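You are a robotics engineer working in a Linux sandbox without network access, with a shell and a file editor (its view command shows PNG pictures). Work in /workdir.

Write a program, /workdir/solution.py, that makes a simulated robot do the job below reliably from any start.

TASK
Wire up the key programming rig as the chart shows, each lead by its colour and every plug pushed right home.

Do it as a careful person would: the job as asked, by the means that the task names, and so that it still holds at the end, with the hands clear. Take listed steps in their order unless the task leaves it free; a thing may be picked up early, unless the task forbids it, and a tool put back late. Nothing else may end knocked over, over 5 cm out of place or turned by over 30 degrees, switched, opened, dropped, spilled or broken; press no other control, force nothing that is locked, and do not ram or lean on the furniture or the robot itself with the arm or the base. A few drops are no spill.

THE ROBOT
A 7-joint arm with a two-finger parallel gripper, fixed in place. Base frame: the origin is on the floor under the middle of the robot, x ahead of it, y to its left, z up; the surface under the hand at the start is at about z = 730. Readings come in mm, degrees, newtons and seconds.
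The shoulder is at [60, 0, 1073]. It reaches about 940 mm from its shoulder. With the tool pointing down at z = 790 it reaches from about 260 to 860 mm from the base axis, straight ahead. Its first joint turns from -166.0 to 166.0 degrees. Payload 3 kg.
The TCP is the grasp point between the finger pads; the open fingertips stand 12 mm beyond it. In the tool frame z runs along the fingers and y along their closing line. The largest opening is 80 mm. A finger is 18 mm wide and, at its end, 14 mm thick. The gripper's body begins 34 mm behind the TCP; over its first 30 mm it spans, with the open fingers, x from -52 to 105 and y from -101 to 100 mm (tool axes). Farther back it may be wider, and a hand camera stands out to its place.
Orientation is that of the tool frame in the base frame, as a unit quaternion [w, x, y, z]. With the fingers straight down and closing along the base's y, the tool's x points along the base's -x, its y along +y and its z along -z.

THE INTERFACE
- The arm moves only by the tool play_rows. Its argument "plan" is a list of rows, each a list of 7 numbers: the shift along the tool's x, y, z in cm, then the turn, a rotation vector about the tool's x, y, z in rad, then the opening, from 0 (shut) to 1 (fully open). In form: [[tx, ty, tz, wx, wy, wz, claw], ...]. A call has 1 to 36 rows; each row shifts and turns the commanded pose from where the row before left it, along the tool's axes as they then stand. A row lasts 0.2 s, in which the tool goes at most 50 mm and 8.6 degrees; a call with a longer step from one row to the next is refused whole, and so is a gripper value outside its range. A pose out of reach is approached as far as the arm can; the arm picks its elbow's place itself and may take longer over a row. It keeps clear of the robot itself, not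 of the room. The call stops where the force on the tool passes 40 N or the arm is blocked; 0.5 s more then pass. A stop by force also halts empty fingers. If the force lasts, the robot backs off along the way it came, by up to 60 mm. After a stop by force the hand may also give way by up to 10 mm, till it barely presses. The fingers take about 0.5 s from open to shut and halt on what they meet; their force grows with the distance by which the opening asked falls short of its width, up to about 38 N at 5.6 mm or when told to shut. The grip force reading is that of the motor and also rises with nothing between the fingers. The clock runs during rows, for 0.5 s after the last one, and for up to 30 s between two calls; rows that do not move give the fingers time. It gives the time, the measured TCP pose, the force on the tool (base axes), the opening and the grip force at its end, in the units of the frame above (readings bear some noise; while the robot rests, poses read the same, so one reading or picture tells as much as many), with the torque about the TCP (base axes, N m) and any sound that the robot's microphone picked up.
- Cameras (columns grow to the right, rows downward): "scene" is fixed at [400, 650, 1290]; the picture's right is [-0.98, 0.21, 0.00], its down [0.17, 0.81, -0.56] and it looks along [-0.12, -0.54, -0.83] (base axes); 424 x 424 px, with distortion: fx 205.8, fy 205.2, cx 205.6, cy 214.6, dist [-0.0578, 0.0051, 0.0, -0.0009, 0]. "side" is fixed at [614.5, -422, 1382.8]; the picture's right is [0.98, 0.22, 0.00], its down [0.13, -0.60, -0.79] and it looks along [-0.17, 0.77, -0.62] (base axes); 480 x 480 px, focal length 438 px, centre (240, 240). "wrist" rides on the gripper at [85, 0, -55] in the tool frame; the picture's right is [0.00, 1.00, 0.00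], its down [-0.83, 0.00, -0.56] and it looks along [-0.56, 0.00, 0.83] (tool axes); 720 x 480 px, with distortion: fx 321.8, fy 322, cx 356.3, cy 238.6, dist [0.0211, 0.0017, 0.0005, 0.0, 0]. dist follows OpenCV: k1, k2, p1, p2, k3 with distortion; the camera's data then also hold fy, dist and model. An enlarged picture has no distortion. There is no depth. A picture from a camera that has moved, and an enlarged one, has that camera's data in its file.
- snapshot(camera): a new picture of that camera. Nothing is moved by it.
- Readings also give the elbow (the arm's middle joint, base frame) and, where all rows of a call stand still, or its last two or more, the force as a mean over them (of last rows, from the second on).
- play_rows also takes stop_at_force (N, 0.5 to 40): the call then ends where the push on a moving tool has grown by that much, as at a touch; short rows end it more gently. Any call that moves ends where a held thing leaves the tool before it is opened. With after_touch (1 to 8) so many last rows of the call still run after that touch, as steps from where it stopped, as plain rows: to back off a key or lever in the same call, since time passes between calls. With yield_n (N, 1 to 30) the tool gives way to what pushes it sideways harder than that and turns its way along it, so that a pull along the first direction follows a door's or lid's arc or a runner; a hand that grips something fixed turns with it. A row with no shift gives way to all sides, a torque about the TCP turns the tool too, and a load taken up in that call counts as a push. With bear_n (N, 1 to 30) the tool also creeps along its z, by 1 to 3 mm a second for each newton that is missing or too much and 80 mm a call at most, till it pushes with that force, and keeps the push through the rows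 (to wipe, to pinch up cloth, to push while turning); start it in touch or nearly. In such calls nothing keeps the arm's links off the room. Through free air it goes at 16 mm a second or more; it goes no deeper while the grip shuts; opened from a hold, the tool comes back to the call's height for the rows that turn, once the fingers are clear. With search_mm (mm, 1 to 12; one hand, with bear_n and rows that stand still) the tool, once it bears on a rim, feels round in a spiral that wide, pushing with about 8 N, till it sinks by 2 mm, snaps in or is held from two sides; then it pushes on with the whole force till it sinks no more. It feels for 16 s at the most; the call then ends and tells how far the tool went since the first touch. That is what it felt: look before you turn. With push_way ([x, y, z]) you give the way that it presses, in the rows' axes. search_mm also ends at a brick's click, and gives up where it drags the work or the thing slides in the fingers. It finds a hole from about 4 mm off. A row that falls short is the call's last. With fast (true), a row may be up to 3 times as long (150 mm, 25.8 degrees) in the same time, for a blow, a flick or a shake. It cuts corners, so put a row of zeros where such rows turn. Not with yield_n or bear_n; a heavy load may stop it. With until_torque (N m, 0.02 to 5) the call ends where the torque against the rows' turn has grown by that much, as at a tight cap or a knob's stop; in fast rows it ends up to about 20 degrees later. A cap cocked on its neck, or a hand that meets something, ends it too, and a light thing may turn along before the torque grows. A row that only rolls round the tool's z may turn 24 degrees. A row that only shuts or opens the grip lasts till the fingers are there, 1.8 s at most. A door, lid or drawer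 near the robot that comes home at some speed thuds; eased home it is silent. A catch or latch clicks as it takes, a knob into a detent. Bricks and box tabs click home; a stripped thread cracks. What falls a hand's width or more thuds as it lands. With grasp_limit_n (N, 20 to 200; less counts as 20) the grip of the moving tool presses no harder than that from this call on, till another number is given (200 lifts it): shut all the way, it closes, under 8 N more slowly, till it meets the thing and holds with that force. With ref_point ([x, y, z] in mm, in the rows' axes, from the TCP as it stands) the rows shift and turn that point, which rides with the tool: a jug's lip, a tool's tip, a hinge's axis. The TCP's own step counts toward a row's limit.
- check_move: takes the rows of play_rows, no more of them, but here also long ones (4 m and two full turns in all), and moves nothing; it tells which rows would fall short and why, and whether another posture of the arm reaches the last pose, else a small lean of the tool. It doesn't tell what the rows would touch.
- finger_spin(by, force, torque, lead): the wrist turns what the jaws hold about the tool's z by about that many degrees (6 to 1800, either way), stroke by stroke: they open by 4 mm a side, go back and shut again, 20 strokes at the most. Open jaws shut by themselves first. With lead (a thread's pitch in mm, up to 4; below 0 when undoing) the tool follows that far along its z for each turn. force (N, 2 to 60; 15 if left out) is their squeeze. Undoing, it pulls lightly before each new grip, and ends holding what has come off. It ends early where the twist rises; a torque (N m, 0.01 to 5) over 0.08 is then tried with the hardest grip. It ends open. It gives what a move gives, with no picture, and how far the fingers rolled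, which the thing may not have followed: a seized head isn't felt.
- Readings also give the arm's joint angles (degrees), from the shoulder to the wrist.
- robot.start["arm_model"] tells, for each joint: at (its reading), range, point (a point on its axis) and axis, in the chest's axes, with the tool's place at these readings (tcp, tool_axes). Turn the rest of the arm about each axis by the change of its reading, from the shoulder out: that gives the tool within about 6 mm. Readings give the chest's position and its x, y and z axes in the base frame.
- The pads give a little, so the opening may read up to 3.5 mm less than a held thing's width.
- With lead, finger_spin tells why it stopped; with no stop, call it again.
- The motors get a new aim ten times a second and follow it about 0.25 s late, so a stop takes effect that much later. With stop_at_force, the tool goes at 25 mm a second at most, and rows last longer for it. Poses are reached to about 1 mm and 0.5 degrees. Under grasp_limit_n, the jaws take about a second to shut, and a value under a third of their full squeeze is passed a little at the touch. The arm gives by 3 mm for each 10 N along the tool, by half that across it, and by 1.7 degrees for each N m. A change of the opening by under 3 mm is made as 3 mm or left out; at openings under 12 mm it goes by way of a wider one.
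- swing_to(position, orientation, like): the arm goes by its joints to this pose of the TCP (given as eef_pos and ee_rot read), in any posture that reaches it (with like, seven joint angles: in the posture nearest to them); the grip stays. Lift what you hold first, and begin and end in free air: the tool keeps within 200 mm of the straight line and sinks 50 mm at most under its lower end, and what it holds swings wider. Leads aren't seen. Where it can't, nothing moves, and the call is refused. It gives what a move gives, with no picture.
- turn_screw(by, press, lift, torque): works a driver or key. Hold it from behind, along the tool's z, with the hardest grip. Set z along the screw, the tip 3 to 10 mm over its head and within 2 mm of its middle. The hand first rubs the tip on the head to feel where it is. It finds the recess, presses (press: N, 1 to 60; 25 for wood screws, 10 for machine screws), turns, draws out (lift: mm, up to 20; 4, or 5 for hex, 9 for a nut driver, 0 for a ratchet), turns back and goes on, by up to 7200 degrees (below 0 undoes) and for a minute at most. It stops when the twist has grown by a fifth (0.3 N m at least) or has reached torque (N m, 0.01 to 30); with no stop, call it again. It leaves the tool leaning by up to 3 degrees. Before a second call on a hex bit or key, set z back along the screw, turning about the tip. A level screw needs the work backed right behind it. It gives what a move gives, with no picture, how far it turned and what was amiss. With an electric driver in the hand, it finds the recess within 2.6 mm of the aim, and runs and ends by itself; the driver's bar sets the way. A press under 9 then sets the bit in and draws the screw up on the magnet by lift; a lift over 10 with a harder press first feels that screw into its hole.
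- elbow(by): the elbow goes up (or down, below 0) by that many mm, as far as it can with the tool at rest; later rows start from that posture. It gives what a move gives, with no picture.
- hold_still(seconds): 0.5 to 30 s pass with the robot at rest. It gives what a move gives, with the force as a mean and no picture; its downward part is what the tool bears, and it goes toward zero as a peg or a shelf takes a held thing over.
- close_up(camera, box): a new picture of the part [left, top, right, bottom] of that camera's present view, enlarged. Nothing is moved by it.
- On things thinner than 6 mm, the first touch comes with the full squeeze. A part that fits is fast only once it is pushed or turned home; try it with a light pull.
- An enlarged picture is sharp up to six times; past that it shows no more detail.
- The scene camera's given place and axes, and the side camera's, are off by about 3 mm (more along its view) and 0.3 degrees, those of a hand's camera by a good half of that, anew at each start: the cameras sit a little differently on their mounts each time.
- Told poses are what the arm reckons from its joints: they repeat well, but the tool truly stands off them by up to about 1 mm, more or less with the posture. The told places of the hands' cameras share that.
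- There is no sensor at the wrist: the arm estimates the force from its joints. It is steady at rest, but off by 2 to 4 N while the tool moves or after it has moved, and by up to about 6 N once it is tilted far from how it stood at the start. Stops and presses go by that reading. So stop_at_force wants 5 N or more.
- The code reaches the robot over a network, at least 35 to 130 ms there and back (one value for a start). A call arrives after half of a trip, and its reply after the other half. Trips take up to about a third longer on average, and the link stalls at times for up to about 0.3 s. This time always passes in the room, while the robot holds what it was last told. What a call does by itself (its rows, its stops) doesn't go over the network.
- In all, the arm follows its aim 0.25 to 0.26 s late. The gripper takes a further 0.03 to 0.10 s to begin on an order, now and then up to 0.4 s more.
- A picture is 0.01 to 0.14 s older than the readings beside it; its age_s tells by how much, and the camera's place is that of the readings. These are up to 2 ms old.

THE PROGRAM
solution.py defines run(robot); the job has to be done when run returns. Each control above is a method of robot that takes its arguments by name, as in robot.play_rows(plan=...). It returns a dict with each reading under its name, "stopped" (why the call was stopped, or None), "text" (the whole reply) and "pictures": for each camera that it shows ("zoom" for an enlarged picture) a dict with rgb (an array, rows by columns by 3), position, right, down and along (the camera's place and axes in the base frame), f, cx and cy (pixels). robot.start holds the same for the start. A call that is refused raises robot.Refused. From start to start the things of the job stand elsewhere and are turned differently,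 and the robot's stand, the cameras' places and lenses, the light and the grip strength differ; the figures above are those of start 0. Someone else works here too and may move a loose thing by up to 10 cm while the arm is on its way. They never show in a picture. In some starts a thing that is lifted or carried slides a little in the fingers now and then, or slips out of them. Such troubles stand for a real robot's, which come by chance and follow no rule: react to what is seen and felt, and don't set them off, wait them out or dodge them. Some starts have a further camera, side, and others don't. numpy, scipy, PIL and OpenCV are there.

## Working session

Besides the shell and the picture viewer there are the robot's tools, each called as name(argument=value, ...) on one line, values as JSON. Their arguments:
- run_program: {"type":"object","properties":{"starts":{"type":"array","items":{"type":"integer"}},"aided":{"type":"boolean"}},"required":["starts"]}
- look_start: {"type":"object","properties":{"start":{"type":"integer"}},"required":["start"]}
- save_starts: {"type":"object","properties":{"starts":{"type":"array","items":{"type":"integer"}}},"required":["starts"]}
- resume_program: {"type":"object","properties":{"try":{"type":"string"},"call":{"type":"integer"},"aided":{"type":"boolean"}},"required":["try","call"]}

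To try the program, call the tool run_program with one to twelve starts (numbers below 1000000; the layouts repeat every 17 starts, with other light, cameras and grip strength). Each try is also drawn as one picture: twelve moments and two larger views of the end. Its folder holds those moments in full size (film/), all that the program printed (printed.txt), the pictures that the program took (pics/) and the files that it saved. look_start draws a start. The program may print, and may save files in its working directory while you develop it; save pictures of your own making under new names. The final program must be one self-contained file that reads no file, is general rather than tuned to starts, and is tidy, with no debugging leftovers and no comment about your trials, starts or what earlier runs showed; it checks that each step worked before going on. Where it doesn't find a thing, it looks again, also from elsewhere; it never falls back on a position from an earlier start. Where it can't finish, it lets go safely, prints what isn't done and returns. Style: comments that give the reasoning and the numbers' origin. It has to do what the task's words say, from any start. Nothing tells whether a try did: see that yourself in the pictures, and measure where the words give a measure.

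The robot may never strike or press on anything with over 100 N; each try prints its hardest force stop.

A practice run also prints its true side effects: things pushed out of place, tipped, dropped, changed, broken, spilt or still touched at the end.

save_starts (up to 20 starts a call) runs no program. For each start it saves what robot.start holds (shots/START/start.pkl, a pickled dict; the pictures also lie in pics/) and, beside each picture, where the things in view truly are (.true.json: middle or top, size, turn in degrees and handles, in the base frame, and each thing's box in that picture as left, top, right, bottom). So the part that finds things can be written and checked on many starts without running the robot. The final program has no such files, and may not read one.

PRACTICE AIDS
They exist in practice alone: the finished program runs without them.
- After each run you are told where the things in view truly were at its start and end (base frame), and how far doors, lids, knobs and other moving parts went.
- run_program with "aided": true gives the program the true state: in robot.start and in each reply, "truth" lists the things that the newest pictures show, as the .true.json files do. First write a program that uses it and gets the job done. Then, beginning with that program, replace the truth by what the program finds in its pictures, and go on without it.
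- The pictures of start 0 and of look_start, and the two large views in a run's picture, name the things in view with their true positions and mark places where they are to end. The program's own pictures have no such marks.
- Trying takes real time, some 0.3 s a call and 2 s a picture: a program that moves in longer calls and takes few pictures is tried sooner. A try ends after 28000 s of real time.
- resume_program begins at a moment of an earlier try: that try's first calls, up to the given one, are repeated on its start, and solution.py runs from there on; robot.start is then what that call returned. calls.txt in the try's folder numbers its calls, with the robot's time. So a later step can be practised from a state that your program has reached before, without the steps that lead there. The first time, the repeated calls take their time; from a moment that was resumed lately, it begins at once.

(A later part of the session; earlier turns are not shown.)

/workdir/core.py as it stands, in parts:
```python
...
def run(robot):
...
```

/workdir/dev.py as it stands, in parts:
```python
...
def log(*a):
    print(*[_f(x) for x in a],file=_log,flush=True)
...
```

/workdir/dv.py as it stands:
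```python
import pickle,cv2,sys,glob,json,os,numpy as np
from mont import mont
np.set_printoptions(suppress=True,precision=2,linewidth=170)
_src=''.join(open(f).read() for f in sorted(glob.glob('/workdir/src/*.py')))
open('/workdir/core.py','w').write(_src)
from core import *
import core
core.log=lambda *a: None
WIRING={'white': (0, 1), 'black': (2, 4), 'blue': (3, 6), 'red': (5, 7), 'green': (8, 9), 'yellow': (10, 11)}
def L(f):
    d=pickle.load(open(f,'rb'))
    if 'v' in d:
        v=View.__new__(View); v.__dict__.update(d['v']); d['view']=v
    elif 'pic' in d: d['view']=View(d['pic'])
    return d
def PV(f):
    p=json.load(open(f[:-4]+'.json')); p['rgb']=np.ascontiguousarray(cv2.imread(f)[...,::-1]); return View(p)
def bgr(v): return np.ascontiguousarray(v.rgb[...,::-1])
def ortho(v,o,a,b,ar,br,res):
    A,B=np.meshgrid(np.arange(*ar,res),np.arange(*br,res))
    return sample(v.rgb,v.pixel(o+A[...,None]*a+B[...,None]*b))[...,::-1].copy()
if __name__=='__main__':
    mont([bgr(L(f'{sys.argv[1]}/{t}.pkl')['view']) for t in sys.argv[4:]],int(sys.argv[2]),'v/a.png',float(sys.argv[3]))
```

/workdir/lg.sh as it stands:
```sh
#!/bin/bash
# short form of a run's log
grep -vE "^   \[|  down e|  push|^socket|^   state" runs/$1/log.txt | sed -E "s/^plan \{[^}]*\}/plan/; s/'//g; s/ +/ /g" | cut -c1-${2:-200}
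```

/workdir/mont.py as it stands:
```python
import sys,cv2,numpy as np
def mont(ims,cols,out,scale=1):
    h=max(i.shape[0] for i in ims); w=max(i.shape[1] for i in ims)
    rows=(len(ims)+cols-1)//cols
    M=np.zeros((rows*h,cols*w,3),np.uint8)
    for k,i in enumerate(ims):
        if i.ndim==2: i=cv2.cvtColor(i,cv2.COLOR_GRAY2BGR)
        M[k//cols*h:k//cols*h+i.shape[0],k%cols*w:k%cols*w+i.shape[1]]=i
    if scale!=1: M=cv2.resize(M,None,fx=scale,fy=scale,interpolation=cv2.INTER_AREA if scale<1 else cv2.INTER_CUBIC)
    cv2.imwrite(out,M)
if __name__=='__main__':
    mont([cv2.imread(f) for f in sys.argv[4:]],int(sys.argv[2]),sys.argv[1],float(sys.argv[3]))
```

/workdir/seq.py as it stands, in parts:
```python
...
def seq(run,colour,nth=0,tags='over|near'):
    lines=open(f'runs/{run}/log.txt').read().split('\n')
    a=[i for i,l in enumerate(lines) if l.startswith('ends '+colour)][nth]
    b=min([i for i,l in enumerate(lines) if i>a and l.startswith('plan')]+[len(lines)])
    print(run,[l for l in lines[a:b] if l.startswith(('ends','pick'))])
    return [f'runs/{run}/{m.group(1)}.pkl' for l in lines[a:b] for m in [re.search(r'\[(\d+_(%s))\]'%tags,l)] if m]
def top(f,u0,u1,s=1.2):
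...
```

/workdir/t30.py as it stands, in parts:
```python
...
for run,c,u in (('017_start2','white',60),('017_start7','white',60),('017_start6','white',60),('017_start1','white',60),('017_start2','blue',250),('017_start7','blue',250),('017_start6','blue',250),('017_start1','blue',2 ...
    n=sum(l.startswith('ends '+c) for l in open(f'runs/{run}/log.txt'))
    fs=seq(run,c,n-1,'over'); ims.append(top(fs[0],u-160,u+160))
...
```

run_program(starts=[9,13,14,15,16,17,20,23,24,27], aided=true)

```text
start 9: the program ran to its end; ended at 661 s after 457 calls; force stops 0; side effects: none; picture: runs/026_start9/film.png
truly, at the start (base frame, mm): green lead middle [224.0, 469.0, 734.0]; green plug middle [282.0, 556.0, 737.0], turned -48.0 degrees; green plug middle [316.0, 517.0, 737.0], turned -48.0 degrees; black lead middle [346.0, 400.0, 733.0]; black plug middle [360.0, 483.0, 737.0], turned -9.0 degrees; black plug middle [411.0, 474.0, 737.0], turned -9.0 degrees; white lead middle [346.0, 328.0, 734.0]; white plug middle [414.0, 394.0, 737.0], turned -62.0 degrees; white plug middle [438.0, 348.0, 737.0], turned -62.0 degrees; yellow lead middle [463.0, 239.0, 734.0]; yellow plug middle [502.0, 329.0, 737.0], turned -39.0 degrees; yellow plug middle [543.0, 296.0, 737.0], turned -39.0 degrees; blue lead middle [534.0, 205.0, 734.0]; blue plug middle [594.0, 281.0, 737.0], turned -54.0 degrees; blue plug middle [625.0, 239.0, 737.0], turned -54.0 degrees; red lead middle [601.0, 131.0, 734.0]
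truly, at the end (base frame, mm): green lead middle [577.0, 266.0, 752.0]; green plug middle [625.0, 355.0, 772.0], turned -45.0 degrees; green plug middle [666.0, 314.0, 772.0], turned -45.0 degrees; black lead middle [383.0, 469.0, 754.0]; black plug middle [419.0, 547.0, 772.0], turned -45.0 degrees; black plug middle [488.0, 477.0, 772.0], turned -45.0 degrees; white lead middle [303.0, 540.0, 752.0]; white plug middle [339.0, 626.0, 772.0], turned -45.0 degrees; white plug middle [389.0, 576.0, 772.0], turned -45.0 degrees; yellow lead middle [652.0, 190.0, 752.0]; yellow plug middle [690.0, 278.0, 772.0], turned -45.0 degrees; yellow plug middle [741.0, 228.0, 772.0], turned -45.0 degrees; blue lead middle [444.0, 405.0, 757.0]; blue plug middle [450.0, 518.0, 772.0], turned -45.0 degrees; blue plug middle [559.0, 409.0, 772.0], turned -46.0 degrees; red lead middle [491.0, 351.0, 755.0]
the black plug had to be pulled into the open

start 13: the program ran to its end; ended at 665 s after 445 calls; force stops 1, the hardest at 40 N; side effects: none; picture: runs/026_start13/film.png
truly, at the start (base frame, mm): green lead middle [288.0, 317.0, 734.0]; green plug middle [348.0, 403.0, 737.0], turned -49.0 degrees; green plug middle [382.0, 364.0, 737.0], turned -49.0 degrees; black lead middle [423.0, 282.0, 734.0]; black plug middle [451.0, 372.0, 737.0], turned -34.0 degrees; black plug middle [495.0, 343.0, 737.0], turned -34.0 degrees; white lead middle [478.0, 206.0, 734.0]; white plug middle [528.0, 286.0, 737.0], turned -48.0 degrees; white plug middle [562.0, 247.0, 737.0], turned -48.0 degrees; yellow lead middle [424.0, 120.0, 734.0]; yellow plug middle [475.0, 203.0, 737.0], turned -47.0 degrees; yellow plug middle [510.0, 165.0, 737.0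], turned -47.0 degrees; blue lead middle [527.0, 98.0, 734.0]; blue plug middle [579.0, 180.0, 737.0], turned -48.0 degrees; blue plug middle [614.0, 141.0, 737.0], turned -48.0 degrees; red lead middle [628.0, 11.0, 734.0]
truly, at the end (base frame, mm): green lead middle [644.0, 127.0, 754.0]; green plug middle [695.0, 214.0, 772.0], turned -45.0 degrees; green plug middle [737.0, 172.0, 772.0], turned 130.0 degrees; black lead middle [463.0, 309.0, 752.0]; black plug middle [489.0, 405.0, 772.0], turned -45.0 degrees; black plug middle [559.0, 336.0, 772.0], turned -46.0 degrees; white lead middle [373.0, 399.0, 752.0]; white plug middle [410.0, 485.0, 772.0], turned -45.0 degrees; white plug middle [459.0, 435.0, 772.0], turned -45.0 degrees; yellow lead middle [723.0, 48.0, 752.0]; yellow plug middle [761.0, 137.0, 772.0], turned -45.0 degrees; yellow plug middle [811.0, 87.0, 772.0], turned -45.0 degrees; blue lead middle [516.0, 264.0, 754.0]; blue plug middle [520.0, 377.0, 772.0], turned -45.0 degrees; blue plug middle [630.0, 267.0, 772.0], turned -45.0 degrees; red lead middle [566.0, 207.0, 753.0]
the fingers did not get hold of the red plug
the red plug had to be pulled into the open

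start 14: the program ran to its end; ended at 640 s after 443 calls; force stops 0; side effects: none; picture: runs/026_start14/film.png
truly, at the start (base frame, mm): green lead middle [316.0, 430.0, 734.0]; green plug middle [391.0, 503.0, 737.0], turned -60.0 degrees; green plug middle [417.0, 458.0, 737.0], turned -61.0 degrees; black lead middle [385.0, 312.0, 734.0]; black plug middle [445.0, 385.0, 737.0], turned -55.0 degrees; black plug middle [475.0, 342.0, 737.0], turned -55.0 degrees; white lead middle [491.0, 265.0, 734.0]; white plug middle [535.0, 349.0, 737.0], turned -44.0 degrees; white plug middle [572.0, 313.0, 737.0], turned -44.0 degrees; yellow lead middle [533.0, 165.0, 734.0]; yellow plug middle [601.0, 235.0, 737.0], turned -59.0 degrees; yellow plug middle [627.0, 190.0, 737.0], turned -59.0 degrees; blue lead middle [641.0, 72.0, 734.0]; blue plug middle [688.0, 151.0, 737.0], turned -45.0 degrees; blue plug middle [713.0, 137.0, 737.0], turned -34.0 degrees; red lead middle [687.0, 17.0, 734.0]
truly, at the end (base frame, mm): green lead middle [678.0, 164.0, 754.0]; green plug middle [731.0, 249.0, 772.0], turned -45.0 degrees; green plug middle [773.0, 207.0, 772.0], turned 23.0 degrees; black lead middle [498.0, 344.0, 756.0]; black plug middle [525.0, 441.0, 772.0], turned -45.0 degrees; black plug middle [594.0, 371.0, 772.0], turned -45.0 degrees; white lead middle [409.0, 433.0, 751.0]; white plug middle [446.0, 520.0, 772.0], turned -45.0 degrees; white plug middle [495.0, 470.0, 772.0], turned -45.0 degrees; yellow lead middle [758.0, 83.0, 752.0]; yellow plug middle [797.0, 172.0, 772.0], turned -45.0 degrees; yellow plug middle [847.0, 122.0, 772.0], turned -45.0 degrees; blue lead middle [551.0, 298.0, 758.0]; blue plug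 middle [556.0, 412.0, 772.0], turned -45.0 degrees; blue plug middle [665.0, 303.0, 772.0], turned -45.0 degrees; red lead middle [597.0, 245.0, 755.0]

start 15: the program ran to its end; ended at 661 s after 437 calls; force stops 0; side effects: none; picture: runs/026_start15/film.png
truly, at the start (base frame, mm): green lead middle [195.0, 434.0, 734.0]; green plug middle [252.0, 522.0, 737.0], turned -47.0 degrees; green plug middle [287.0, 484.0, 737.0], turned -47.0 degrees; black lead middle [287.0, 341.0, 734.0]; black plug middle [350.0, 412.0, 737.0], turned -57.0 degrees; black plug middle [378.0, 368.0, 737.0], turned -57.0 degrees; white lead middle [385.0, 254.0, 734.0]; white plug middle [431.0, 337.0, 737.0], turned -45.0 degrees; white plug middle [468.0, 300.0, 737.0], turned -45.0 degrees; yellow lead middle [422.0, 182.0, 734.0]; yellow plug middle [488.0, 253.0, 737.0], turned -58.0 degrees; yellow plug middle [516.0, 209.0, 737.0], turned -58.0 degrees; blue lead middle [503.0, 89.0, 734.0]; blue plug middle [561.0, 167.0, 737.0], turned -52.0 degrees; blue plug middle [593.0, 126.0, 737.0], turned -52.0 degrees; red lead middle [618.0, 53.0, 734.0]
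truly, at the end (base frame, mm): green lead middle [576.0, 195.0, 752.0]; green plug middle [625.0, 285.0, 772.0], turned -45.0 degrees; green plug middle [666.0, 243.0, 772.0], turned -45.0 degrees; black lead middle [392.0, 379.0, 755.0]; black plug middle [419.0, 476.0, 772.0], turned -45.0 degrees; black plug middle [488.0, 407.0, 772.0], turned -45.0 degrees; white lead middle [303.0, 469.0, 752.0]; white plug middle [339.0, 555.0, 772.0], turned -45.0 degrees; white plug middle [389.0, 505.0, 772.0], turned -45.0 degrees; yellow lead middle [652.0, 119.0, 752.0]; yellow plug middle [690.0, 208.0, 772.0], turned -45.0 degrees; yellow plug middle [741.0, 157.0, 772.0], turned -45.0 degrees; blue lead middle [444.0, 334.0, 758.0]; blue plug middle [450.0, 447.0, 772.0], turned -45.0 degrees; blue plug middle [559.0, 338.0, 772.0], turned -45.0 degrees; red lead middle [491.0, 280.0, 754.0]

start 16: the program ran to its end; ended at 668 s after 444 calls; force stops 0; side effects: none; picture: runs/026_start16/film.png
truly, at the start (base frame, mm): green lead middle [270.0, 393.0, 734.0]; green plug middle [285.0, 496.0, 737.0], turned -23.0 degrees; green plug middle [333.0, 476.0, 737.0], turned -23.0 degrees; black lead middle [354.0, 346.0, 734.0]; black plug middle [386.0, 436.0, 737.0], turned -36.0 degrees; black plug middle [428.0, 405.0, 737.0], turned -36.0 degrees; white lead middle [342.0, 260.0, 734.0]; white plug middle [402.0, 333.0, 738.0], turned -55.0 degrees; white plug middle [432.0, 291.0, 737.0], turned -55.0 degrees; yellow lead middle [459.0, 205.0, 734.0]; yellow plug middle [506.0, 291.0, 737.0], turned -44.0 degrees; yellow plug middle [543.0, 255.0, 737.0], turned -44.0 degrees; blue lead middle [544.0, 122.0, 734.0]; blue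 plug middle [583.0, 210.0, 737.0], turned -39.0 degrees; blue plug middle [623.0, 177.0, 737.0], turned -39.0 degrees; red lead middle [530.0, 15.0, 734.0]
truly, at the end (base frame, mm): green lead middle [571.0, 201.0, 754.0]; green plug middle [625.0, 285.0, 772.0], turned -45.0 degrees; green plug middle [666.0, 243.0, 772.0], turned 24.0 degrees; black lead middle [392.0, 380.0, 753.0]; black plug middle [419.0, 476.0, 772.0], turned -45.0 degrees; black plug middle [488.0, 406.0, 772.0], turned -45.0 degrees; white lead middle [302.0, 469.0, 752.0]; white plug middle [339.0, 555.0, 772.0], turned -45.0 degrees; white plug middle [389.0, 506.0, 772.0], turned -45.0 degrees; yellow lead middle [652.0, 119.0, 752.0]; yellow plug middle [690.0, 208.0, 772.0], turned -45.0 degrees; yellow plug middle [741.0, 157.0, 772.0], turned -45.0 degrees; blue lead middle [445.0, 334.0, 756.0]; blue plug middle [450.0, 447.0, 772.0], turned -45.0 degrees; blue plug middle [559.0, 338.0, 772.0], turned -45.0 degrees; red lead middle [491.0, 281.0, 754.0]

start 17: the program ran to its end; ended at 777 s after 524 calls; force stops 5, the hardest at 61 N; side effects: none; picture: runs/026_start17/film.png
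truly, at the start (base frame, mm): green lead middle [241.0, 427.0, 734.0]; green plug middle [307.0, 509.0, 737.0], turned -53.0 degrees; green plug middle [338.0, 467.0, 737.0], turned -53.0 degrees; black lead middle [325.0, 334.0, 734.0]; black plug middle [393.0, 400.0, 737.0], turned -61.0 degrees; black plug middle [418.0, 355.0, 737.0], turned -61.0 degrees; white lead middle [439.0, 206.0, 734.0]; white plug middle [451.0, 298.0, 737.0], turned -23.0 degrees; white plug middle [500.0, 280.0, 737.0], turned -24.0 degrees; yellow lead middle [513.0, 159.0, 734.0]; yellow plug middle [560.0, 247.0, 737.0], turned -43.0 degrees; yellow plug middle [596.0, 209.0, 737.0], turned -44.0 degrees; blue lead middle [585.0, 65.0, 734.0]; blue plug middle [620.0, 155.0, 737.0], turned -37.0 degrees; blue plug middle [662.0, 123.0, 737.0], turned -37.0 degrees; red lead middle [589.0, -35.0, 734.0]
truly, at the end (base frame, mm): green lead middle [608.0, 164.0, 752.0]; green plug middle [660.0, 249.0, 772.0], turned -45.0 degrees; green plug middle [702.0, 207.0, 772.0], turned -45.0 degrees; black lead middle [428.0, 344.0, 752.0]; black plug middle [454.0, 441.0, 772.0], turned -45.0 degrees; black plug middle [524.0, 371.0, 772.0], turned -45.0 degrees; white lead middle [339.0, 433.0, 751.0]; white plug middle [375.0, 520.0, 772.0], turned -45.0 degrees; white plug middle [424.0, 470.0, 772.0], turned -45.0 degrees; yellow lead middle [673.0, 100.0, 780.0]; yellow plug middle [726.0, 172.0, 772.0], turned -45.0 degrees; yellow plug middle [776.0, 122.0, 772.0], turned -45.0 degrees; blue lead middle [480.0, 299.0, 755.0]; blue plug middle [485.0, 412.0, 772.0], turned -45.0 degrees; blue plug middle [595.0, 303.0, 772.0], turned -45.0 degrees; red lead middle [526.0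, 245.0, 754.0]
the fingers did not get hold of the green plug
the green plug had to be pulled into the open
the way with the green lead is blocked

start 20: the program crashed; ended at 955 s after 679 calls; force stops 49, the hardest at 67 N; side effects: none; picture: runs/026_start20/film.png
truly, at the start (base frame, mm): green lead middle [375.0, 412.0, 736.0]; green plug middle [402.0, 512.0, 737.0], turned -30.0 degrees; green plug middle [448.0, 489.0, 738.0], turned -29.0 degrees; black lead middle [401.0, 377.0, 734.0]; black plug middle [482.0, 437.0, 737.0], turned -63.0 degrees; black plug middle [488.0, 384.0, 737.0], turned -66.0 degrees; white lead middle [491.0, 249.0, 734.0]; white plug middle [545.0, 326.0, 737.0], turned -51.0 degrees; white plug middle [578.0, 286.0, 737.0], turned -51.0 degrees; yellow lead middle [590.0, 157.0, 734.0]; yellow plug middle [613.0, 251.0, 737.0], turned -29.0 degrees; yellow plug middle [658.0, 226.0, 737.0], turned -29.0 degrees; blue lead middle [697.0, 100.0, 734.0]; blue plug middle [710.0, 196.0, 737.0], turned -23.0 degrees; blue plug middle [758.0, 176.0, 737.0], turned -23.0 degrees; red lead middle [783.0, -2.0, 734.0]
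truly, at the end (base frame, mm): green lead middle [726.0, 193.0, 799.0]; green plug middle [766.0, 285.0, 772.0], turned -45.0 degrees; green plug middle [808.0, 243.0, 772.0], turned 129.0 degrees; black lead middle [534.0, 380.0, 752.0]; black plug middle [560.0, 476.0, 772.0], turned -45.0 degrees; black plug middle [630.0, 407.0, 772.0], turned -45.0 degrees; white lead middle [444.0, 469.0, 752.0]; white plug middle [481.0, 555.0, 772.0], turned -45.0 degrees; white plug middle [530.0, 506.0, 772.0], turned -45.0 degrees; yellow lead middle [779.0, 137.0, 786.0]; yellow plug middle [831.0, 207.0, 772.0], turned -45.0 degrees; yellow plug middle [881.0, 157.0, 772.0], turned -46.0 degrees; blue lead middle [586.0, 334.0, 756.0]; blue plug middle [591.0, 448.0, 772.0], turned -44.0 degrees; blue plug middle [701.0, 338.0, 772.0], turned -45.0 degrees; red lead middle [633.0, 280.0, 756.0]
the way with the white lead is blocked
the red lead is not in sight
the fingers did not get hold of the red cord
the way with the white lead is blocked
the way with the white lead is blocked
a red plug was not in sight
the way with the red lead is blocked
the way with the red lead is blocked
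the way with the red lead is blocked
the way with the red lead is blocked
the way with the red lead is blocked
the way with the red lead is blocked
the way with the red lead is blocked
the way with the red lead is blocked
the way with the red lead is blocked
not done: the green plug in socket 10 from the left does not look right home
not done: the yellow plug in socket 11 from the left does not look right home
Traceback (most recent call last):
  File "solution.py", line 1397, in run
    job.work()
    ~~~~~~~~^^
  File "solution.py", line 1361, in work
    assert sum(self.troubles.values()) < 14  # DEV
           ^^^^^^^^^^^^^^^^^^^^^^^^^^^^^^^^
AssertionError

start 23: the program ran to its end; ended at 693 s after 479 calls; force stops 0; side effects: none; picture: runs/026_start23/film.png
truly, at the start (base frame, mm): green lead middle [343.0, 376.0, 734.0]; green plug middle [422.0, 445.0, 737.0], turned -63.0 degrees; green plug middle [446.0, 399.0, 737.0], turned -63.0 degrees; black lead middle [453.0, 234.0, 734.0]; black plug middle [442.0, 330.0, 737.0], turned -10.0 degrees; black plug middle [508.0, 314.0, 738.0], turned -19.0 degrees; white lead middle [482.0, 228.0, 735.0]; white plug middle [562.0, 279.0, 737.0], turned -74.0 degrees; white plug middle [577.0, 228.0, 737.0], turned -74.0 degrees; yellow lead middle [578.0, 141.0, 734.0]; yellow plug middle [637.0, 219.0, 737.0], turned -53.0 degrees; yellow plug middle [669.0, 177.0, 737.0], turned -53.0 degrees; blue lead middle [683.0, 70.0, 734.0]; blue plug middle [723.0, 158.0, 737.0], turned -40.0 degrees; blue plug middle [763.0, 125.0, 737.0], turned -40.0 degrees; red lead middle [720.0, -7.0, 734.0]
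truly, at the end (base frame, mm): green lead middle [714.0, 128.0, 754.0]; green plug middle [766.0, 214.0, 772.0], turned -45.0 degrees; green plug middle [808.0, 172.0, 772.0], turned 21.0 degrees; black lead middle [533.0, 308.0, 756.0]; black plug middle [560.0, 405.0, 772.0], turned -45.0 degrees; black plug middle [630.0, 336.0, 772.0], turned -45.0 degrees; white lead middle [444.0, 398.0, 751.0]; white plug middle [481.0, 484.0, 772.0], turned -45.0 degrees; white plug middle [530.0, 435.0, 772.0], turned -45.0 degrees; yellow lead middle [793.0, 49.0, 751.0]; yellow plug middle [832.0, 137.0, 772.0], turned -45.0 degrees; yellow plug middle [882.0, 87.0, 772.0], turned -45.0 degrees; blue lead middle [586.0, 263.0, 757.0]; blue plug middle [591.0, 377.0, 772.0], turned -45.0 degrees; blue plug middle [701.0, 267.0, 772.0], turned -46.0 degrees; red lead middle [638.0, 207.0, 752.0]
the fingers did not get hold of the red plug
the red plug had to be pulled into the open

start 24: the program ran to its end; ended at 690 s after 472 calls; force stops 0; side effects: none; picture: runs/026_start24/film.png
truly, at the start (base frame, mm): green lead middle [144.0, 424.0, 734.0]; green plug middle [196.0, 515.0, 737.0], turned -44.0 degrees; green plug middle [234.0, 479.0, 737.0], turned -44.0 degrees; black lead middle [229.0, 320.0, 734.0]; black plug middle [264.0, 408.0, 737.0], turned -38.0 degrees; black plug middle [305.0, 376.0, 737.0], turned -38.0 degrees; white lead middle [333.0, 292.0, 734.0]; white plug middle [383.0, 377.0, 737.0], turned -54.0 degrees; white plug middle [414.0, 335.0, 737.0], turned -54.0 degrees; yellow lead middle [274.0, 216.0, 734.0]; yellow plug middle [338.0, 289.0, 738.0], turned -57.0 degrees; yellow plug middle [367.0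, 245.0, 737.0], turned -56.0 degrees; blue lead middle [519.0, 133.0, 734.0]; blue plug middle [510.0, 229.0, 737.0], turned -10.0 degrees; blue plug middle [561.0, 220.0, 737.0], turned -9.0 degrees; red lead middle [544.0, 66.0, 735.0]
truly, at the end (base frame, mm): green lead middle [506.0, 195.0, 752.0]; green plug middle [554.0, 285.0, 772.0], turned -45.0 degrees; green plug middle [596.0, 243.0, 772.0], turned -45.0 degrees; black lead middle [321.0, 380.0, 754.0]; black plug middle [348.0, 476.0, 772.0], turned -45.0 degrees; black plug middle [418.0, 406.0, 772.0], turned -45.0 degrees; white lead middle [240.0, 461.0, 753.0]; white plug middle [269.0, 555.0, 772.0], turned -45.0 degrees; white plug middle [318.0, 506.0, 772.0], turned -45.0 degrees; yellow lead middle [581.0, 119.0, 752.0]; yellow plug middle [620.0, 208.0, 772.0], turned -45.0 degrees; yellow plug middle [670.0, 157.0, 772.0], turned -45.0 degrees; blue lead middle [374.0, 334.0, 756.0]; blue plug middle [379.0, 447.0, 772.0], turned -45.0 degrees; blue plug middle [488.0, 338.0, 772.0], turned -45.0 degrees; red lead middle [425.0, 278.0, 752.0]
the fingers did not get hold of the red plug
the red plug had to be pulled into the open

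start 27: the program ran to its end; ended at 618 s after 440 calls; force stops 0; side effects: none; picture: runs/026_start27/film.png
truly, at the start (base frame, mm): green lead middle [210.0, 378.0, 734.0]; green plug middle [233.0, 480.0, 737.0], turned -28.0 degrees; green plug middle [280.0, 456.0, 737.0], turned -25.0 degrees; black lead middle [241.0, 298.0, 734.0]; black plug middle [299.0, 378.0, 737.0], turned -49.0 degrees; black plug middle [326.0, 330.0, 737.0], turned -50.0 degrees; white lead middle [334.0, 203.0, 734.0]; white plug middle [383.0, 284.0, 737.0], turned -48.0 degrees; white plug middle [418.0, 246.0, 737.0], turned -47.0 degrees; yellow lead middle [430.0, 174.0, 734.0]; yellow plug middle [487.0, 253.0, 737.0], turned -51.0 degrees; yellow plug middle [520.0, 213.0, 737.0], turned -51.0 degrees; blue lead middle [475.0, 9.0, 734.0]; blue plug middle [479.0, 105.0, 737.0], turned -17.0 degrees; blue plug middle [529.0, 90.0, 737.0], turned -17.0 degrees; red lead middle [569.0, 19.0, 734.0]
truly, at the end (base frame, mm): green lead middle [536.0, 165.0, 754.0]; green plug middle [589.0, 249.0, 772.0], turned -45.0 degrees; green plug middle [631.0, 208.0, 772.0], turned 105.0 degrees; black lead middle [356.0, 344.0, 755.0]; black plug middle [383.0, 441.0, 772.0], turned -45.0 degrees; black plug middle [453.0, 371.0, 772.0], turned -45.0 degrees; white lead middle [267.0, 434.0, 752.0]; white plug middle [304.0, 520.0, 772.0], turned -45.0 degrees; white plug middle [353.0, 470.0, 772.0], turned -45.0 degrees; yellow lead middle [617.0, 83.0, 752.0]; yellow plug middle [655.0, 172.0, 772.0], turned -45.0 degrees; yellow plug middle [705.0, 122.0, 772.0], turned -45.0 degrees; blue lead middle [409.0, 298.0, 757.0]; blue plug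 middle [414.0, 412.0, 772.0], turned -45.0 degrees; blue plug middle [524.0, 303.0, 772.0], turned -45.0 degrees; red lead middle [456.0, 245.0, 754.0]
```

```bash
cd /workdir; for s in 9 13 14 15 16 17 20 23 24 27; do echo $s $(grep END runs/026_start$s/log.txt | sed "s/'//g" | cut -d']' -f2-); done; ./lg.sh 026_start20 190 | grep -vE "swing e|resync|truth|^held" | sed -E 's/ j \[[^]]*\]//' | head -75
```

```text
9 {white: 0, blue: 0, black: 1, red: 0, yellow: 0, green: 0} []
13 {white: 0, blue: 0, black: 0, red: 2, yellow: 0, green: 0} []
14 {white: 0, blue: 0, black: 0, red: 0, yellow: 0, green: 0} []
15 {white: 0, blue: 0, black: 0, red: 0, yellow: 0, green: 0} []
16 {white: 0, blue: 0, black: 0, red: 0, yellow: 0, green: 0} []
17 {white: 0, blue: 0, black: 0, red: 0, yellow: 3.0, green: 3} []
20 {white: 2, blue: 0, black: 0, red: 8, yellow: 0, green: 6.0} [[green, np.int64(9), 2.0], [yellow, np.int64(10), 2.0]]
23 {white: 0, blue: 0, black: 0, red: 2, yellow: 0, green: 0} []
24 {white: 0, blue: 0, black: 0, red: 2, yellow: 0, green: 0} []
27 {white: 0, blue: 0, black: 0, red: 0, yellow: 0, green: 0} []
guess [490. 560. 730.] 45 0.68
rig [492.3 564.4 729.2] 45.03 True [-0.3 0.4 0.4] last 640
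chart [[whi whi bla blu bla red blu red gre gre yel yel, 57], [, 0]]
plan 122.22 [[red, 610.0], [yellow, None], [white, 355.0], [black, None], [blue, None], [green, None], [white, None], [red, None]]
ends red first 1 goal 635.0 landing None
pick red [588.5 103.4 7.6] 25.97 1.0 cost 0.0 twist 0.0 open 27.2 pitch 20
pick red [542.7 127. 7.6] 29.97 1.0 cost 0.0 twist 0.0 open 27.2 pitch 10
plan 91.04 [[yellow, None], [white, 350.0], [black, None], [blue, None], [green, None], [white, None], [red, None]]
ends yellow first 0 goal 494.1 landing 556.1
pick yellow [308.2 139.3 7.6] 13.97 1.0 cost 0.0 twist 0.0 open 27.2 pitch 10
pick yellow [565.2 151.9 7.6] -43.03 1.0 cost 2.93 twist 0.0 open 27.2 pitch 24
plan 52.92 [[white, 350.0], [black, None], [blue, None], [green, None], [white, None], [red, None]]
ends white first 1 goal 375.0 landing None
pick white [258.9 137.6 7.6] -8.03 1.0 cost 0.0 twist 0.0 open 27.2 pitch 10
pick white [229.5 126.6 7.6] 45.97 1.0 cost 0.0 twist 0.0 open 27.2 pitch 10
plan 26.0 [[black, None], [blue, None], [green, None], [white, None], [red, None]]
ends black first 1 goal 210.4 landing None
pick black [126. 131.3 7.6] -21.03 1.0 cost 0.0 twist 0.0 open 27.2 pitch 10
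pick black [95.4 86.3 7.6] 48.97 1.0 cost 1.0 twist -10.0 open 30.64 pitch 10
plan 26.0 [[blue, None], [green, None], [white, None], [red, None]]
ends blue first 0 goal 154.0 landing 259.0
pick blue [416.6 109.3 7.6] 18.97 1.0 cost 0.13 twist 0.0 open 27.2 pitch 10
pick blue [265.2 144.4 7.6] -69.03 1.0 cost 0.0 twist 0.0 open 27.2 pitch 10
plan 14.1 [[green, None], [white, None], [red, None]]
ends green first 0 goal 392.9 landing 454.9
pick green [-23.3 112. 7.6] 13.97 1.0 cost 0.0 twist 0.0 open 27.2 pitch 10
pick green [471.1 158.5 7.6] -53.03 0.97 cost 0.0 twist 0.0 open 27.2 pitch 10
 back out
plan 0.0 [[white, None], [red, None]]
ends white first 1 goal 70.0 landing 8.0
pick white [374.6 93.8 7.6] -5.03 0.99 cost 1.73 twist 0.0 open 27.2 pitch 10
 haul e [0. 0. 0.] F [2.9, 1.4, -4.2] o 16.1 41.0 ["stopped in row 5: the force on the tool changed by as much as was asked; the commanded pose now lies on the
TROUBLE the way with the white lead is blocked
TROUBLE the red lead is not in sight
tug red [589. 145. 5.] -9.22 cost 2.89 from target 31.06
 short e [0. 0. 0.] F [0.0, 8.6, -1.0] o 17.9 0.0 [stops so far: 17, the hardest at 67 N, stopped in row 4: the force on the tool passed its limit at 67 N (the r
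 snag e [0. 0. 0.] F [0.0, 8.6, -1.0] o 17.9 0.0 [stops so far: 17, the hardest at 67 N, stopped in row 4: the force on the tool passed its limit at 67 N (the re
TROUBLE the fingers did not get hold of the red cord
plan 0.0 [[white, None], [red, None]]
ends white first 1 goal 70.0 landing 8.0
pick white [361.1 144.5 7.6] -9.03 1.0 cost 0.0 twist 0.0 open 27.2 pitch 10
 haul e [0. 0. 0.] F [6.5, 3.4, -4.0] o 16.2 40.9 [stops so far: 20, the hardest at 67 N, "stopped in row 3: the force on the tool changed by as much as was as
TROUBLE the way with the white lead is blocked
 haul e [0. 0. 0.] F [11.2, 4.2, -3.8] o 16.2 41.0 [stops so far: 21, the hardest at 67 N, stopped in row 1: the force on the tool passed its limit at 47 N (th
tug red [632. 131. 5.] -3.99 cost 4.33 from target 51.74
 cord e [-0.2 -0. 0.4] F [1.3, 0.6, -0.9] o 2.3 41.3 [stops so far: 30, the hardest at 67 N]
TROUBLE a red plug was not in sight
plan 0.0 [[white, None], [red, None]]
ends white first 1 goal 70.0 landing 8.0
pick white [371. 138.7 7.6] -2.03 1.0 cost 0.0 twist 0.0 open 27.2 pitch 10
pick white [-32.4 137.7 7.6] 67.97 1.0 cost 0.0 twist 0.0 open 27.2 pitch 10
plan 0 [[red, None]]
ends red first 1 goal 350.9 landing 260.9
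pick red [555.3 85.3 7.6] -12.03 1.0 cost 0.22 twist 0.0 open 27.2 pitch 10
 back out
 haul e [0. 0. 0.] F [3.2, 0.7, -5.6] o 16.1 41.2 [stops so far: 30, the hardest at 67 N, "stopped in row 6: the force on the tool changed by as much as was aske
TROUBLE the way with the red lead is blocked
plan 0 [[red, None]]
ends red first 1 goal 350.9 landing 260.9
pick red [578.8 130.1 7.6] -16.03 0.88 cost 1.48 twist -10.0 open 30.64 pitch 10
 haul e [0. 0. 0.] F [1.0, 3.3, -5.0] o 16.1 41.2 [stops so far: 30, the hardest at 67 N, "stopped in row 5: the force on the tool changed by as much as was a
TROUBLE the way with the red lead is blocked
 haul e [0. 0. 0.] F [5.8, 7.1, -2.5] o 16.1 41.5 [stops so far: 31, the hardest at 67 N, stopped in row 7: the force on the tool passed its limit at 55 N (the
plan 0 [[red, None]]
ends red first 1 goal 350.9 landing 260.9
pick red [550.6 127.3 7.6] -16.03 1.0 cost 3.61 twist 0.0 open 27.2 pitch 10
 back out
 haul e [0. 0. 0.] F [2.4, 2.7, -4.6] o 16.1 40.6 [stops so far: 34, the hardest at 67 N, "stopped in row 4: the force on the tool changed by as much as was aske
TROUBLE the way with the red lead is blocked
 haul e [0. 0. 0.] F [6.8, 3.7, -1.2] o 16.1 40.9 [stops so far: 35, the hardest at 67 N, stopped in row 5: the force on the tool passed its limit at 45 N (the r
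plan 0 [[red, None]]
ends red first 1 goal 350.9 landing 260.9
pick red [523.7 127.7 7.6] -10.03 0.93 cost 5.69 twist 0.0 open 23.2 pitch 10
 back out
 haul e [0. 0. 0.] F [6.3, 4.5, -2.9] o 16.0 41.0 [stops so far: 39, the hardest at 67 N, "stopped in row 3: the force on the tool changed by as much as was aske
```

View /workdir/runs/026_start20/film.png

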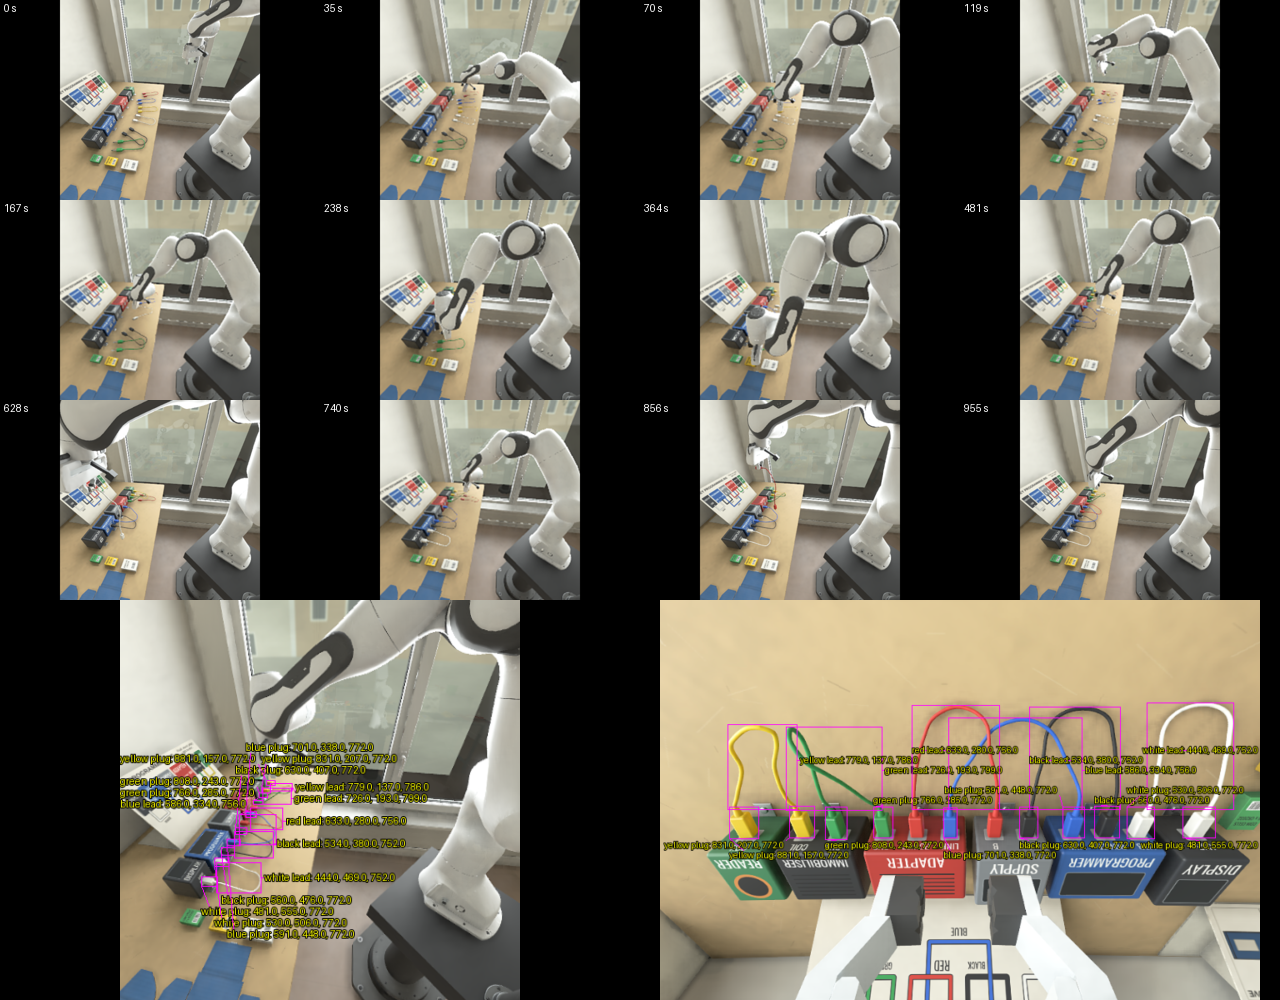

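```bash
cd /workdir && cat > t39.py <<'E'
# pictures around the nth TROUBLE: t39.py RUN n before after
from dv import *
import re
def around(run,n,before,after,tags='over|near|h0|end'):
    lines=open(f'runs/{run}/log.txt').read().split('\n')
    i=[k for k,l in enumerate(lines) if l.startswith('TROUBLE')][n]
    g=lambda ls:[m.group(1) for l in ls for m in [re.search(r'\[(\d+_(%s))\]'%tags,l)] if m]
    ims=[]
    for t in (g(lines[:i])[-before:] if before else [])+g(lines[i:])[:after]:
        im=bgr(L(f'runs/{run}/{t}.pkl')['view']); cv2.putText(im,run[4:]+' '+t,(5,470),0,.9,(255,0,255),2); ims.append(im)
    return ims
if __name__=='__main__':
    a=sys.argv[1:]; ims=[]
    while a: ims+=around(a[0],*map(int,a[1:4])); a=a[4:]
    mont(ims,3,'v/a.png',.7)
E
python3 t39.py 026_start20 0 3 6; grep -nE "^   \[|TROUBLE|haul|swing|resync" runs/026_start20/log.txt | sed -E 's/ j \[[^]]*\]//' | grep -A16 -B3 -m1 "haul" | cut -c1-260; sed -n 1,3p runs/026_start20/calls.txt; grep -m3 -n stop runs/026_start20/calls.txt
```

```text
197:   swing e [0.1 0.2 0.4] F [-0.3, 1.8, -3.0] o 40.2 0.0 []
201:   [080_near] t 457.5 real 627
204:   [081_h0] t 463.4 real 633
205:   haul e [0. 0. 0.] F [2.9, 1.4, -4.2] o 16.1 41.0 ["stopped in row 5: the force on the tool changed by as much as was asked; the commanded pose now lies on the row's line, as far along as the tool got"]
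206:TROUBLE the way with the white lead is blocked
207:  resync [6.1 1.8 1.6]
208:   [082_over] t 482.7 real 677
209:   [083_over] t 483.9 real 679
210:   [084_over] t 485.0 real 682
211:   swing e [ 1.8 -0.9 -2. ] F [5.8, 1.3, -6.2] o 40.4 2.1 ['stops so far: 4, the hardest at 59 N']
213:   [085_over] t 489.9 real 692
214:   [086_over] t 491.0 real 695
215:   [087_over] t 492.2 real 698
216:   [088_over] t 493.9 real 704
217:   swing e [ 1.5 -0.7 -1.1] F [4.9, 0.1, -3.2] o 44.5 1.3 ['stops so far: 8, the hardest at 63 N']
218:TROUBLE the red lead is not in sight
219:   [089_over] t 501.6 real 720
220:   [090_over] t 503.7 real 724
221:   [091_over] t 505.8 real 729
222:   swing e [ 1.5 -1.2 -1.2] F [4.0, -0.4, -7.8] o 42.5 2.3 ['stops so far: 11, the hardest at 63 N']
1 3.0 s play_rows
2 3.0 s snapshot
3 4.2 s play_rows
```

View /workdir/v/a.png

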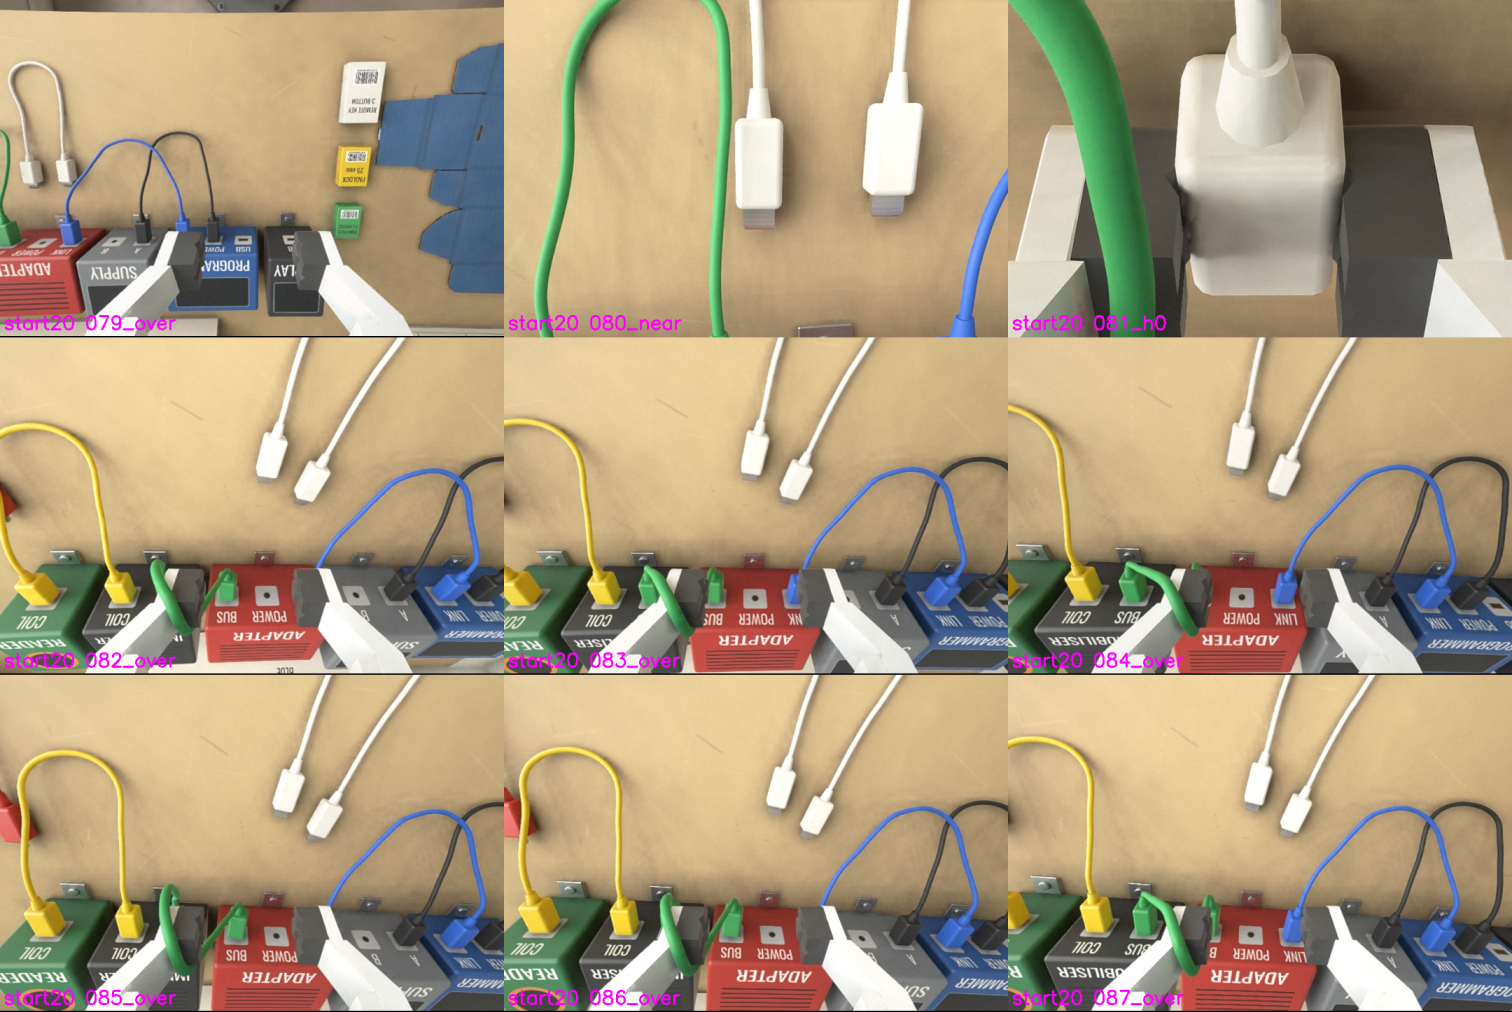

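```bash
cd /workdir && for s in 17 13 23 24; do echo == $s; ./lg.sh 026_start$s 400 | grep -vE "swing e|resync|truth|^held|seated.*out [-01]\.?[0-4]? " | sed -E 's/ j \[[^]]*\]//; s/the force on the tool//; s/; the commanded.*//' | grep -B3 -A2 TROUBLE | cut -c1-170; done; grep seated runs/026_start17/log.txt | grep out | awk '{printf "%s:%s ", $2,$4}'; python3 t39.py 026_start17 0 2 4 026_start13 0 1 1 026_start23 0 1 1 026_start24 0 1 1
```

```text
== 17
pick green [-42.6 82.4 7.6] -8.05 1.0 cost 3.45 twist -10.0 open 30.64 pitch 10
 blocked e [0. 0. 0.] F [-0.6, 0.1, 1.2] o 30.1 0.2 ["stopped in row 10:  changed by as much as was asked
 snag e [0. 0. 0.] F [-0.6, 0.1, 1.2] o 30.1 0.2 ["stopped in row 10:  changed by as much as was asked
TROUBLE the fingers did not get hold of the green plug
plan 0.0 [[green, None], [white, None]]
ends green first 0 goal 392.9 landing 454.9
pick green [-42.6 82.4 7.6] -9.05 1.0 cost 4.96 twist 0.0 open 24.2 pitch 10
tug green [-53. 150. 5.] -11.24 cost 3.03 from target 36.41
 cord e [-0.1 -0.5 -0.3] F [0.2, 0.7, 1.2] o 2.1 42.0 []
TROUBLE the green plug had to be pulled into the open
plan 0.0 [[green, None], [white, None]]
ends green first 0 goal 392.9 landing 454.9
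--
pick green [498.2 119.6 7.6] -60.05 0.7 cost 1.19 twist 10.0 open 30.64 pitch 10
 back out
 haul e [0. 0. 0.] F [20.7, 11.5, -10.1] o 16.1 42.4 [stops so far: 1, the hardest at 59 N, stopped in row 4:  passed its limit at 59 N (the readings are from after the s
TROUBLE the way with the green lead is blocked
pick green [457.3 129.2 7.6] -35.05 0.99 cost 0.22 twist 0.0 open 27.2 pitch 10
plan 0 [[white, None]]
== 13
pick red [252.4 156.7 7.6] 55.82 1.0 cost 0.0 twist 0.0 open 27.2 pitch 10
 blocked e [0. 0. 0.] F [-0.6, -0.8, 0.7] o 27.1 0.0 [stops so far: 1, the hardest at 40 N, "stopped in row 10:  changed by as much as was asked
 snag e [0. 0. 0.] F [-0.6, -0.8, 0.7] o 27.1 0.0 [stops so far: 1, the hardest at 40 N, "stopped in row 10:  changed by as much as was asked
TROUBLE the fingers did not get hold of the red plug
pick red [248.7 155.7 7.6] 74.82 1.0 cost 1.91 twist 0.0 open 27.2 pitch 10
tug red [280. 163. 5.] -104.21 cost 0.1 from target 1.16
 cord e [ 0.3 -0.2 -0.6] F [0.8, -1.6, 1.7] o 4.6 36.9 [stops so far: 1, the hardest at 40 N]
TROUBLE the red plug had to be pulled into the open
pick red [234.1 209.7 7.6] 72.82 1.0 cost 0.0 twist 0.0 open 27.2 pitch 10
 seated 0 out 0.25 score 0.88 colour 1.0
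== 23
pick red [252.7 152.7 7.6] 55.92 0.96 cost 1.01 twist -10.0 open 30.64 pitch 10
 blocked e [0. 0. 0.] F [-0.5, 0.8, 1.8] o 30.4 0.0 ["stopped in row 9:  changed by as much as was asked
 snag e [0. 0. 0.] F [-0.5, 0.8, 1.8] o 30.4 0.0 ["stopped in row 9:  changed by as much as was asked
TROUBLE the fingers did not get hold of the red plug
pick red [249. 154.4 7.6] 74.92 1.0 cost 2.01 twist 0.0 open 27.2 pitch 10
tug red [281. 161. 5.] -103.27 cost 0.17 from target 2.08
 cord e [-0.3 -0.1 0.3] F [-0.4, 0.0, 0.1] o 5.1 27.9 []
TROUBLE the red plug had to be pulled into the open
pick red [230.2 213.8 7.6] 75.92 1.0 cost 0.0 twist 0.0 open 27.2 pitch 10
 seated 0 out 0.5 score 0.87 colour 1.0
== 24
pick red [251.2 157.3 7.6] 58.06 1.0 cost 0.53 twist 0.0 open 27.2 pitch 10
 blocked e [0. 0. 0.] F [1.9, -0.1, 3.8] o 27.2 0.1 ["stopped in row 10:  changed by as much as was asked
 snag e [0. 0. 0.] F [1.9, -0.1, 3.8] o 27.2 0.1 ["stopped in row 10:  changed by as much as was asked
TROUBLE the fingers did not get hold of the red plug
pick red [248.1 154.1 7.6] 77.06 1.0 cost 2.82 twist 0.0 open 27.2 pitch 10
tug red [280. 160. 5.] 77.62 cost 0.12 from target 1.46
 cord e [0.3 0. 0. ] F [0.9, -0.8, -0.4] o 5.0 30.2 []
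TROUBLE the red plug had to be pulled into the open
pick red [229.2 203.9 7.6] 71.06 1.0 cost 0.0 twist 0.0 open 27.2 pitch 10
plan 0 [[yellow, None]]
0:0.5 1:0.5 2:0.25 3:0.25 4:0.75 5:0.75 6:0.75 7:0.75 8:0.5 9:0.5 10:3.0 11:1.25 0:0.5 1:0.5 2:0.5 3:0.75 4:0.25 5:0.25 6:0.5 7:0.5 8:0.5 9:0.5 10:0.5 11:0.75 
```

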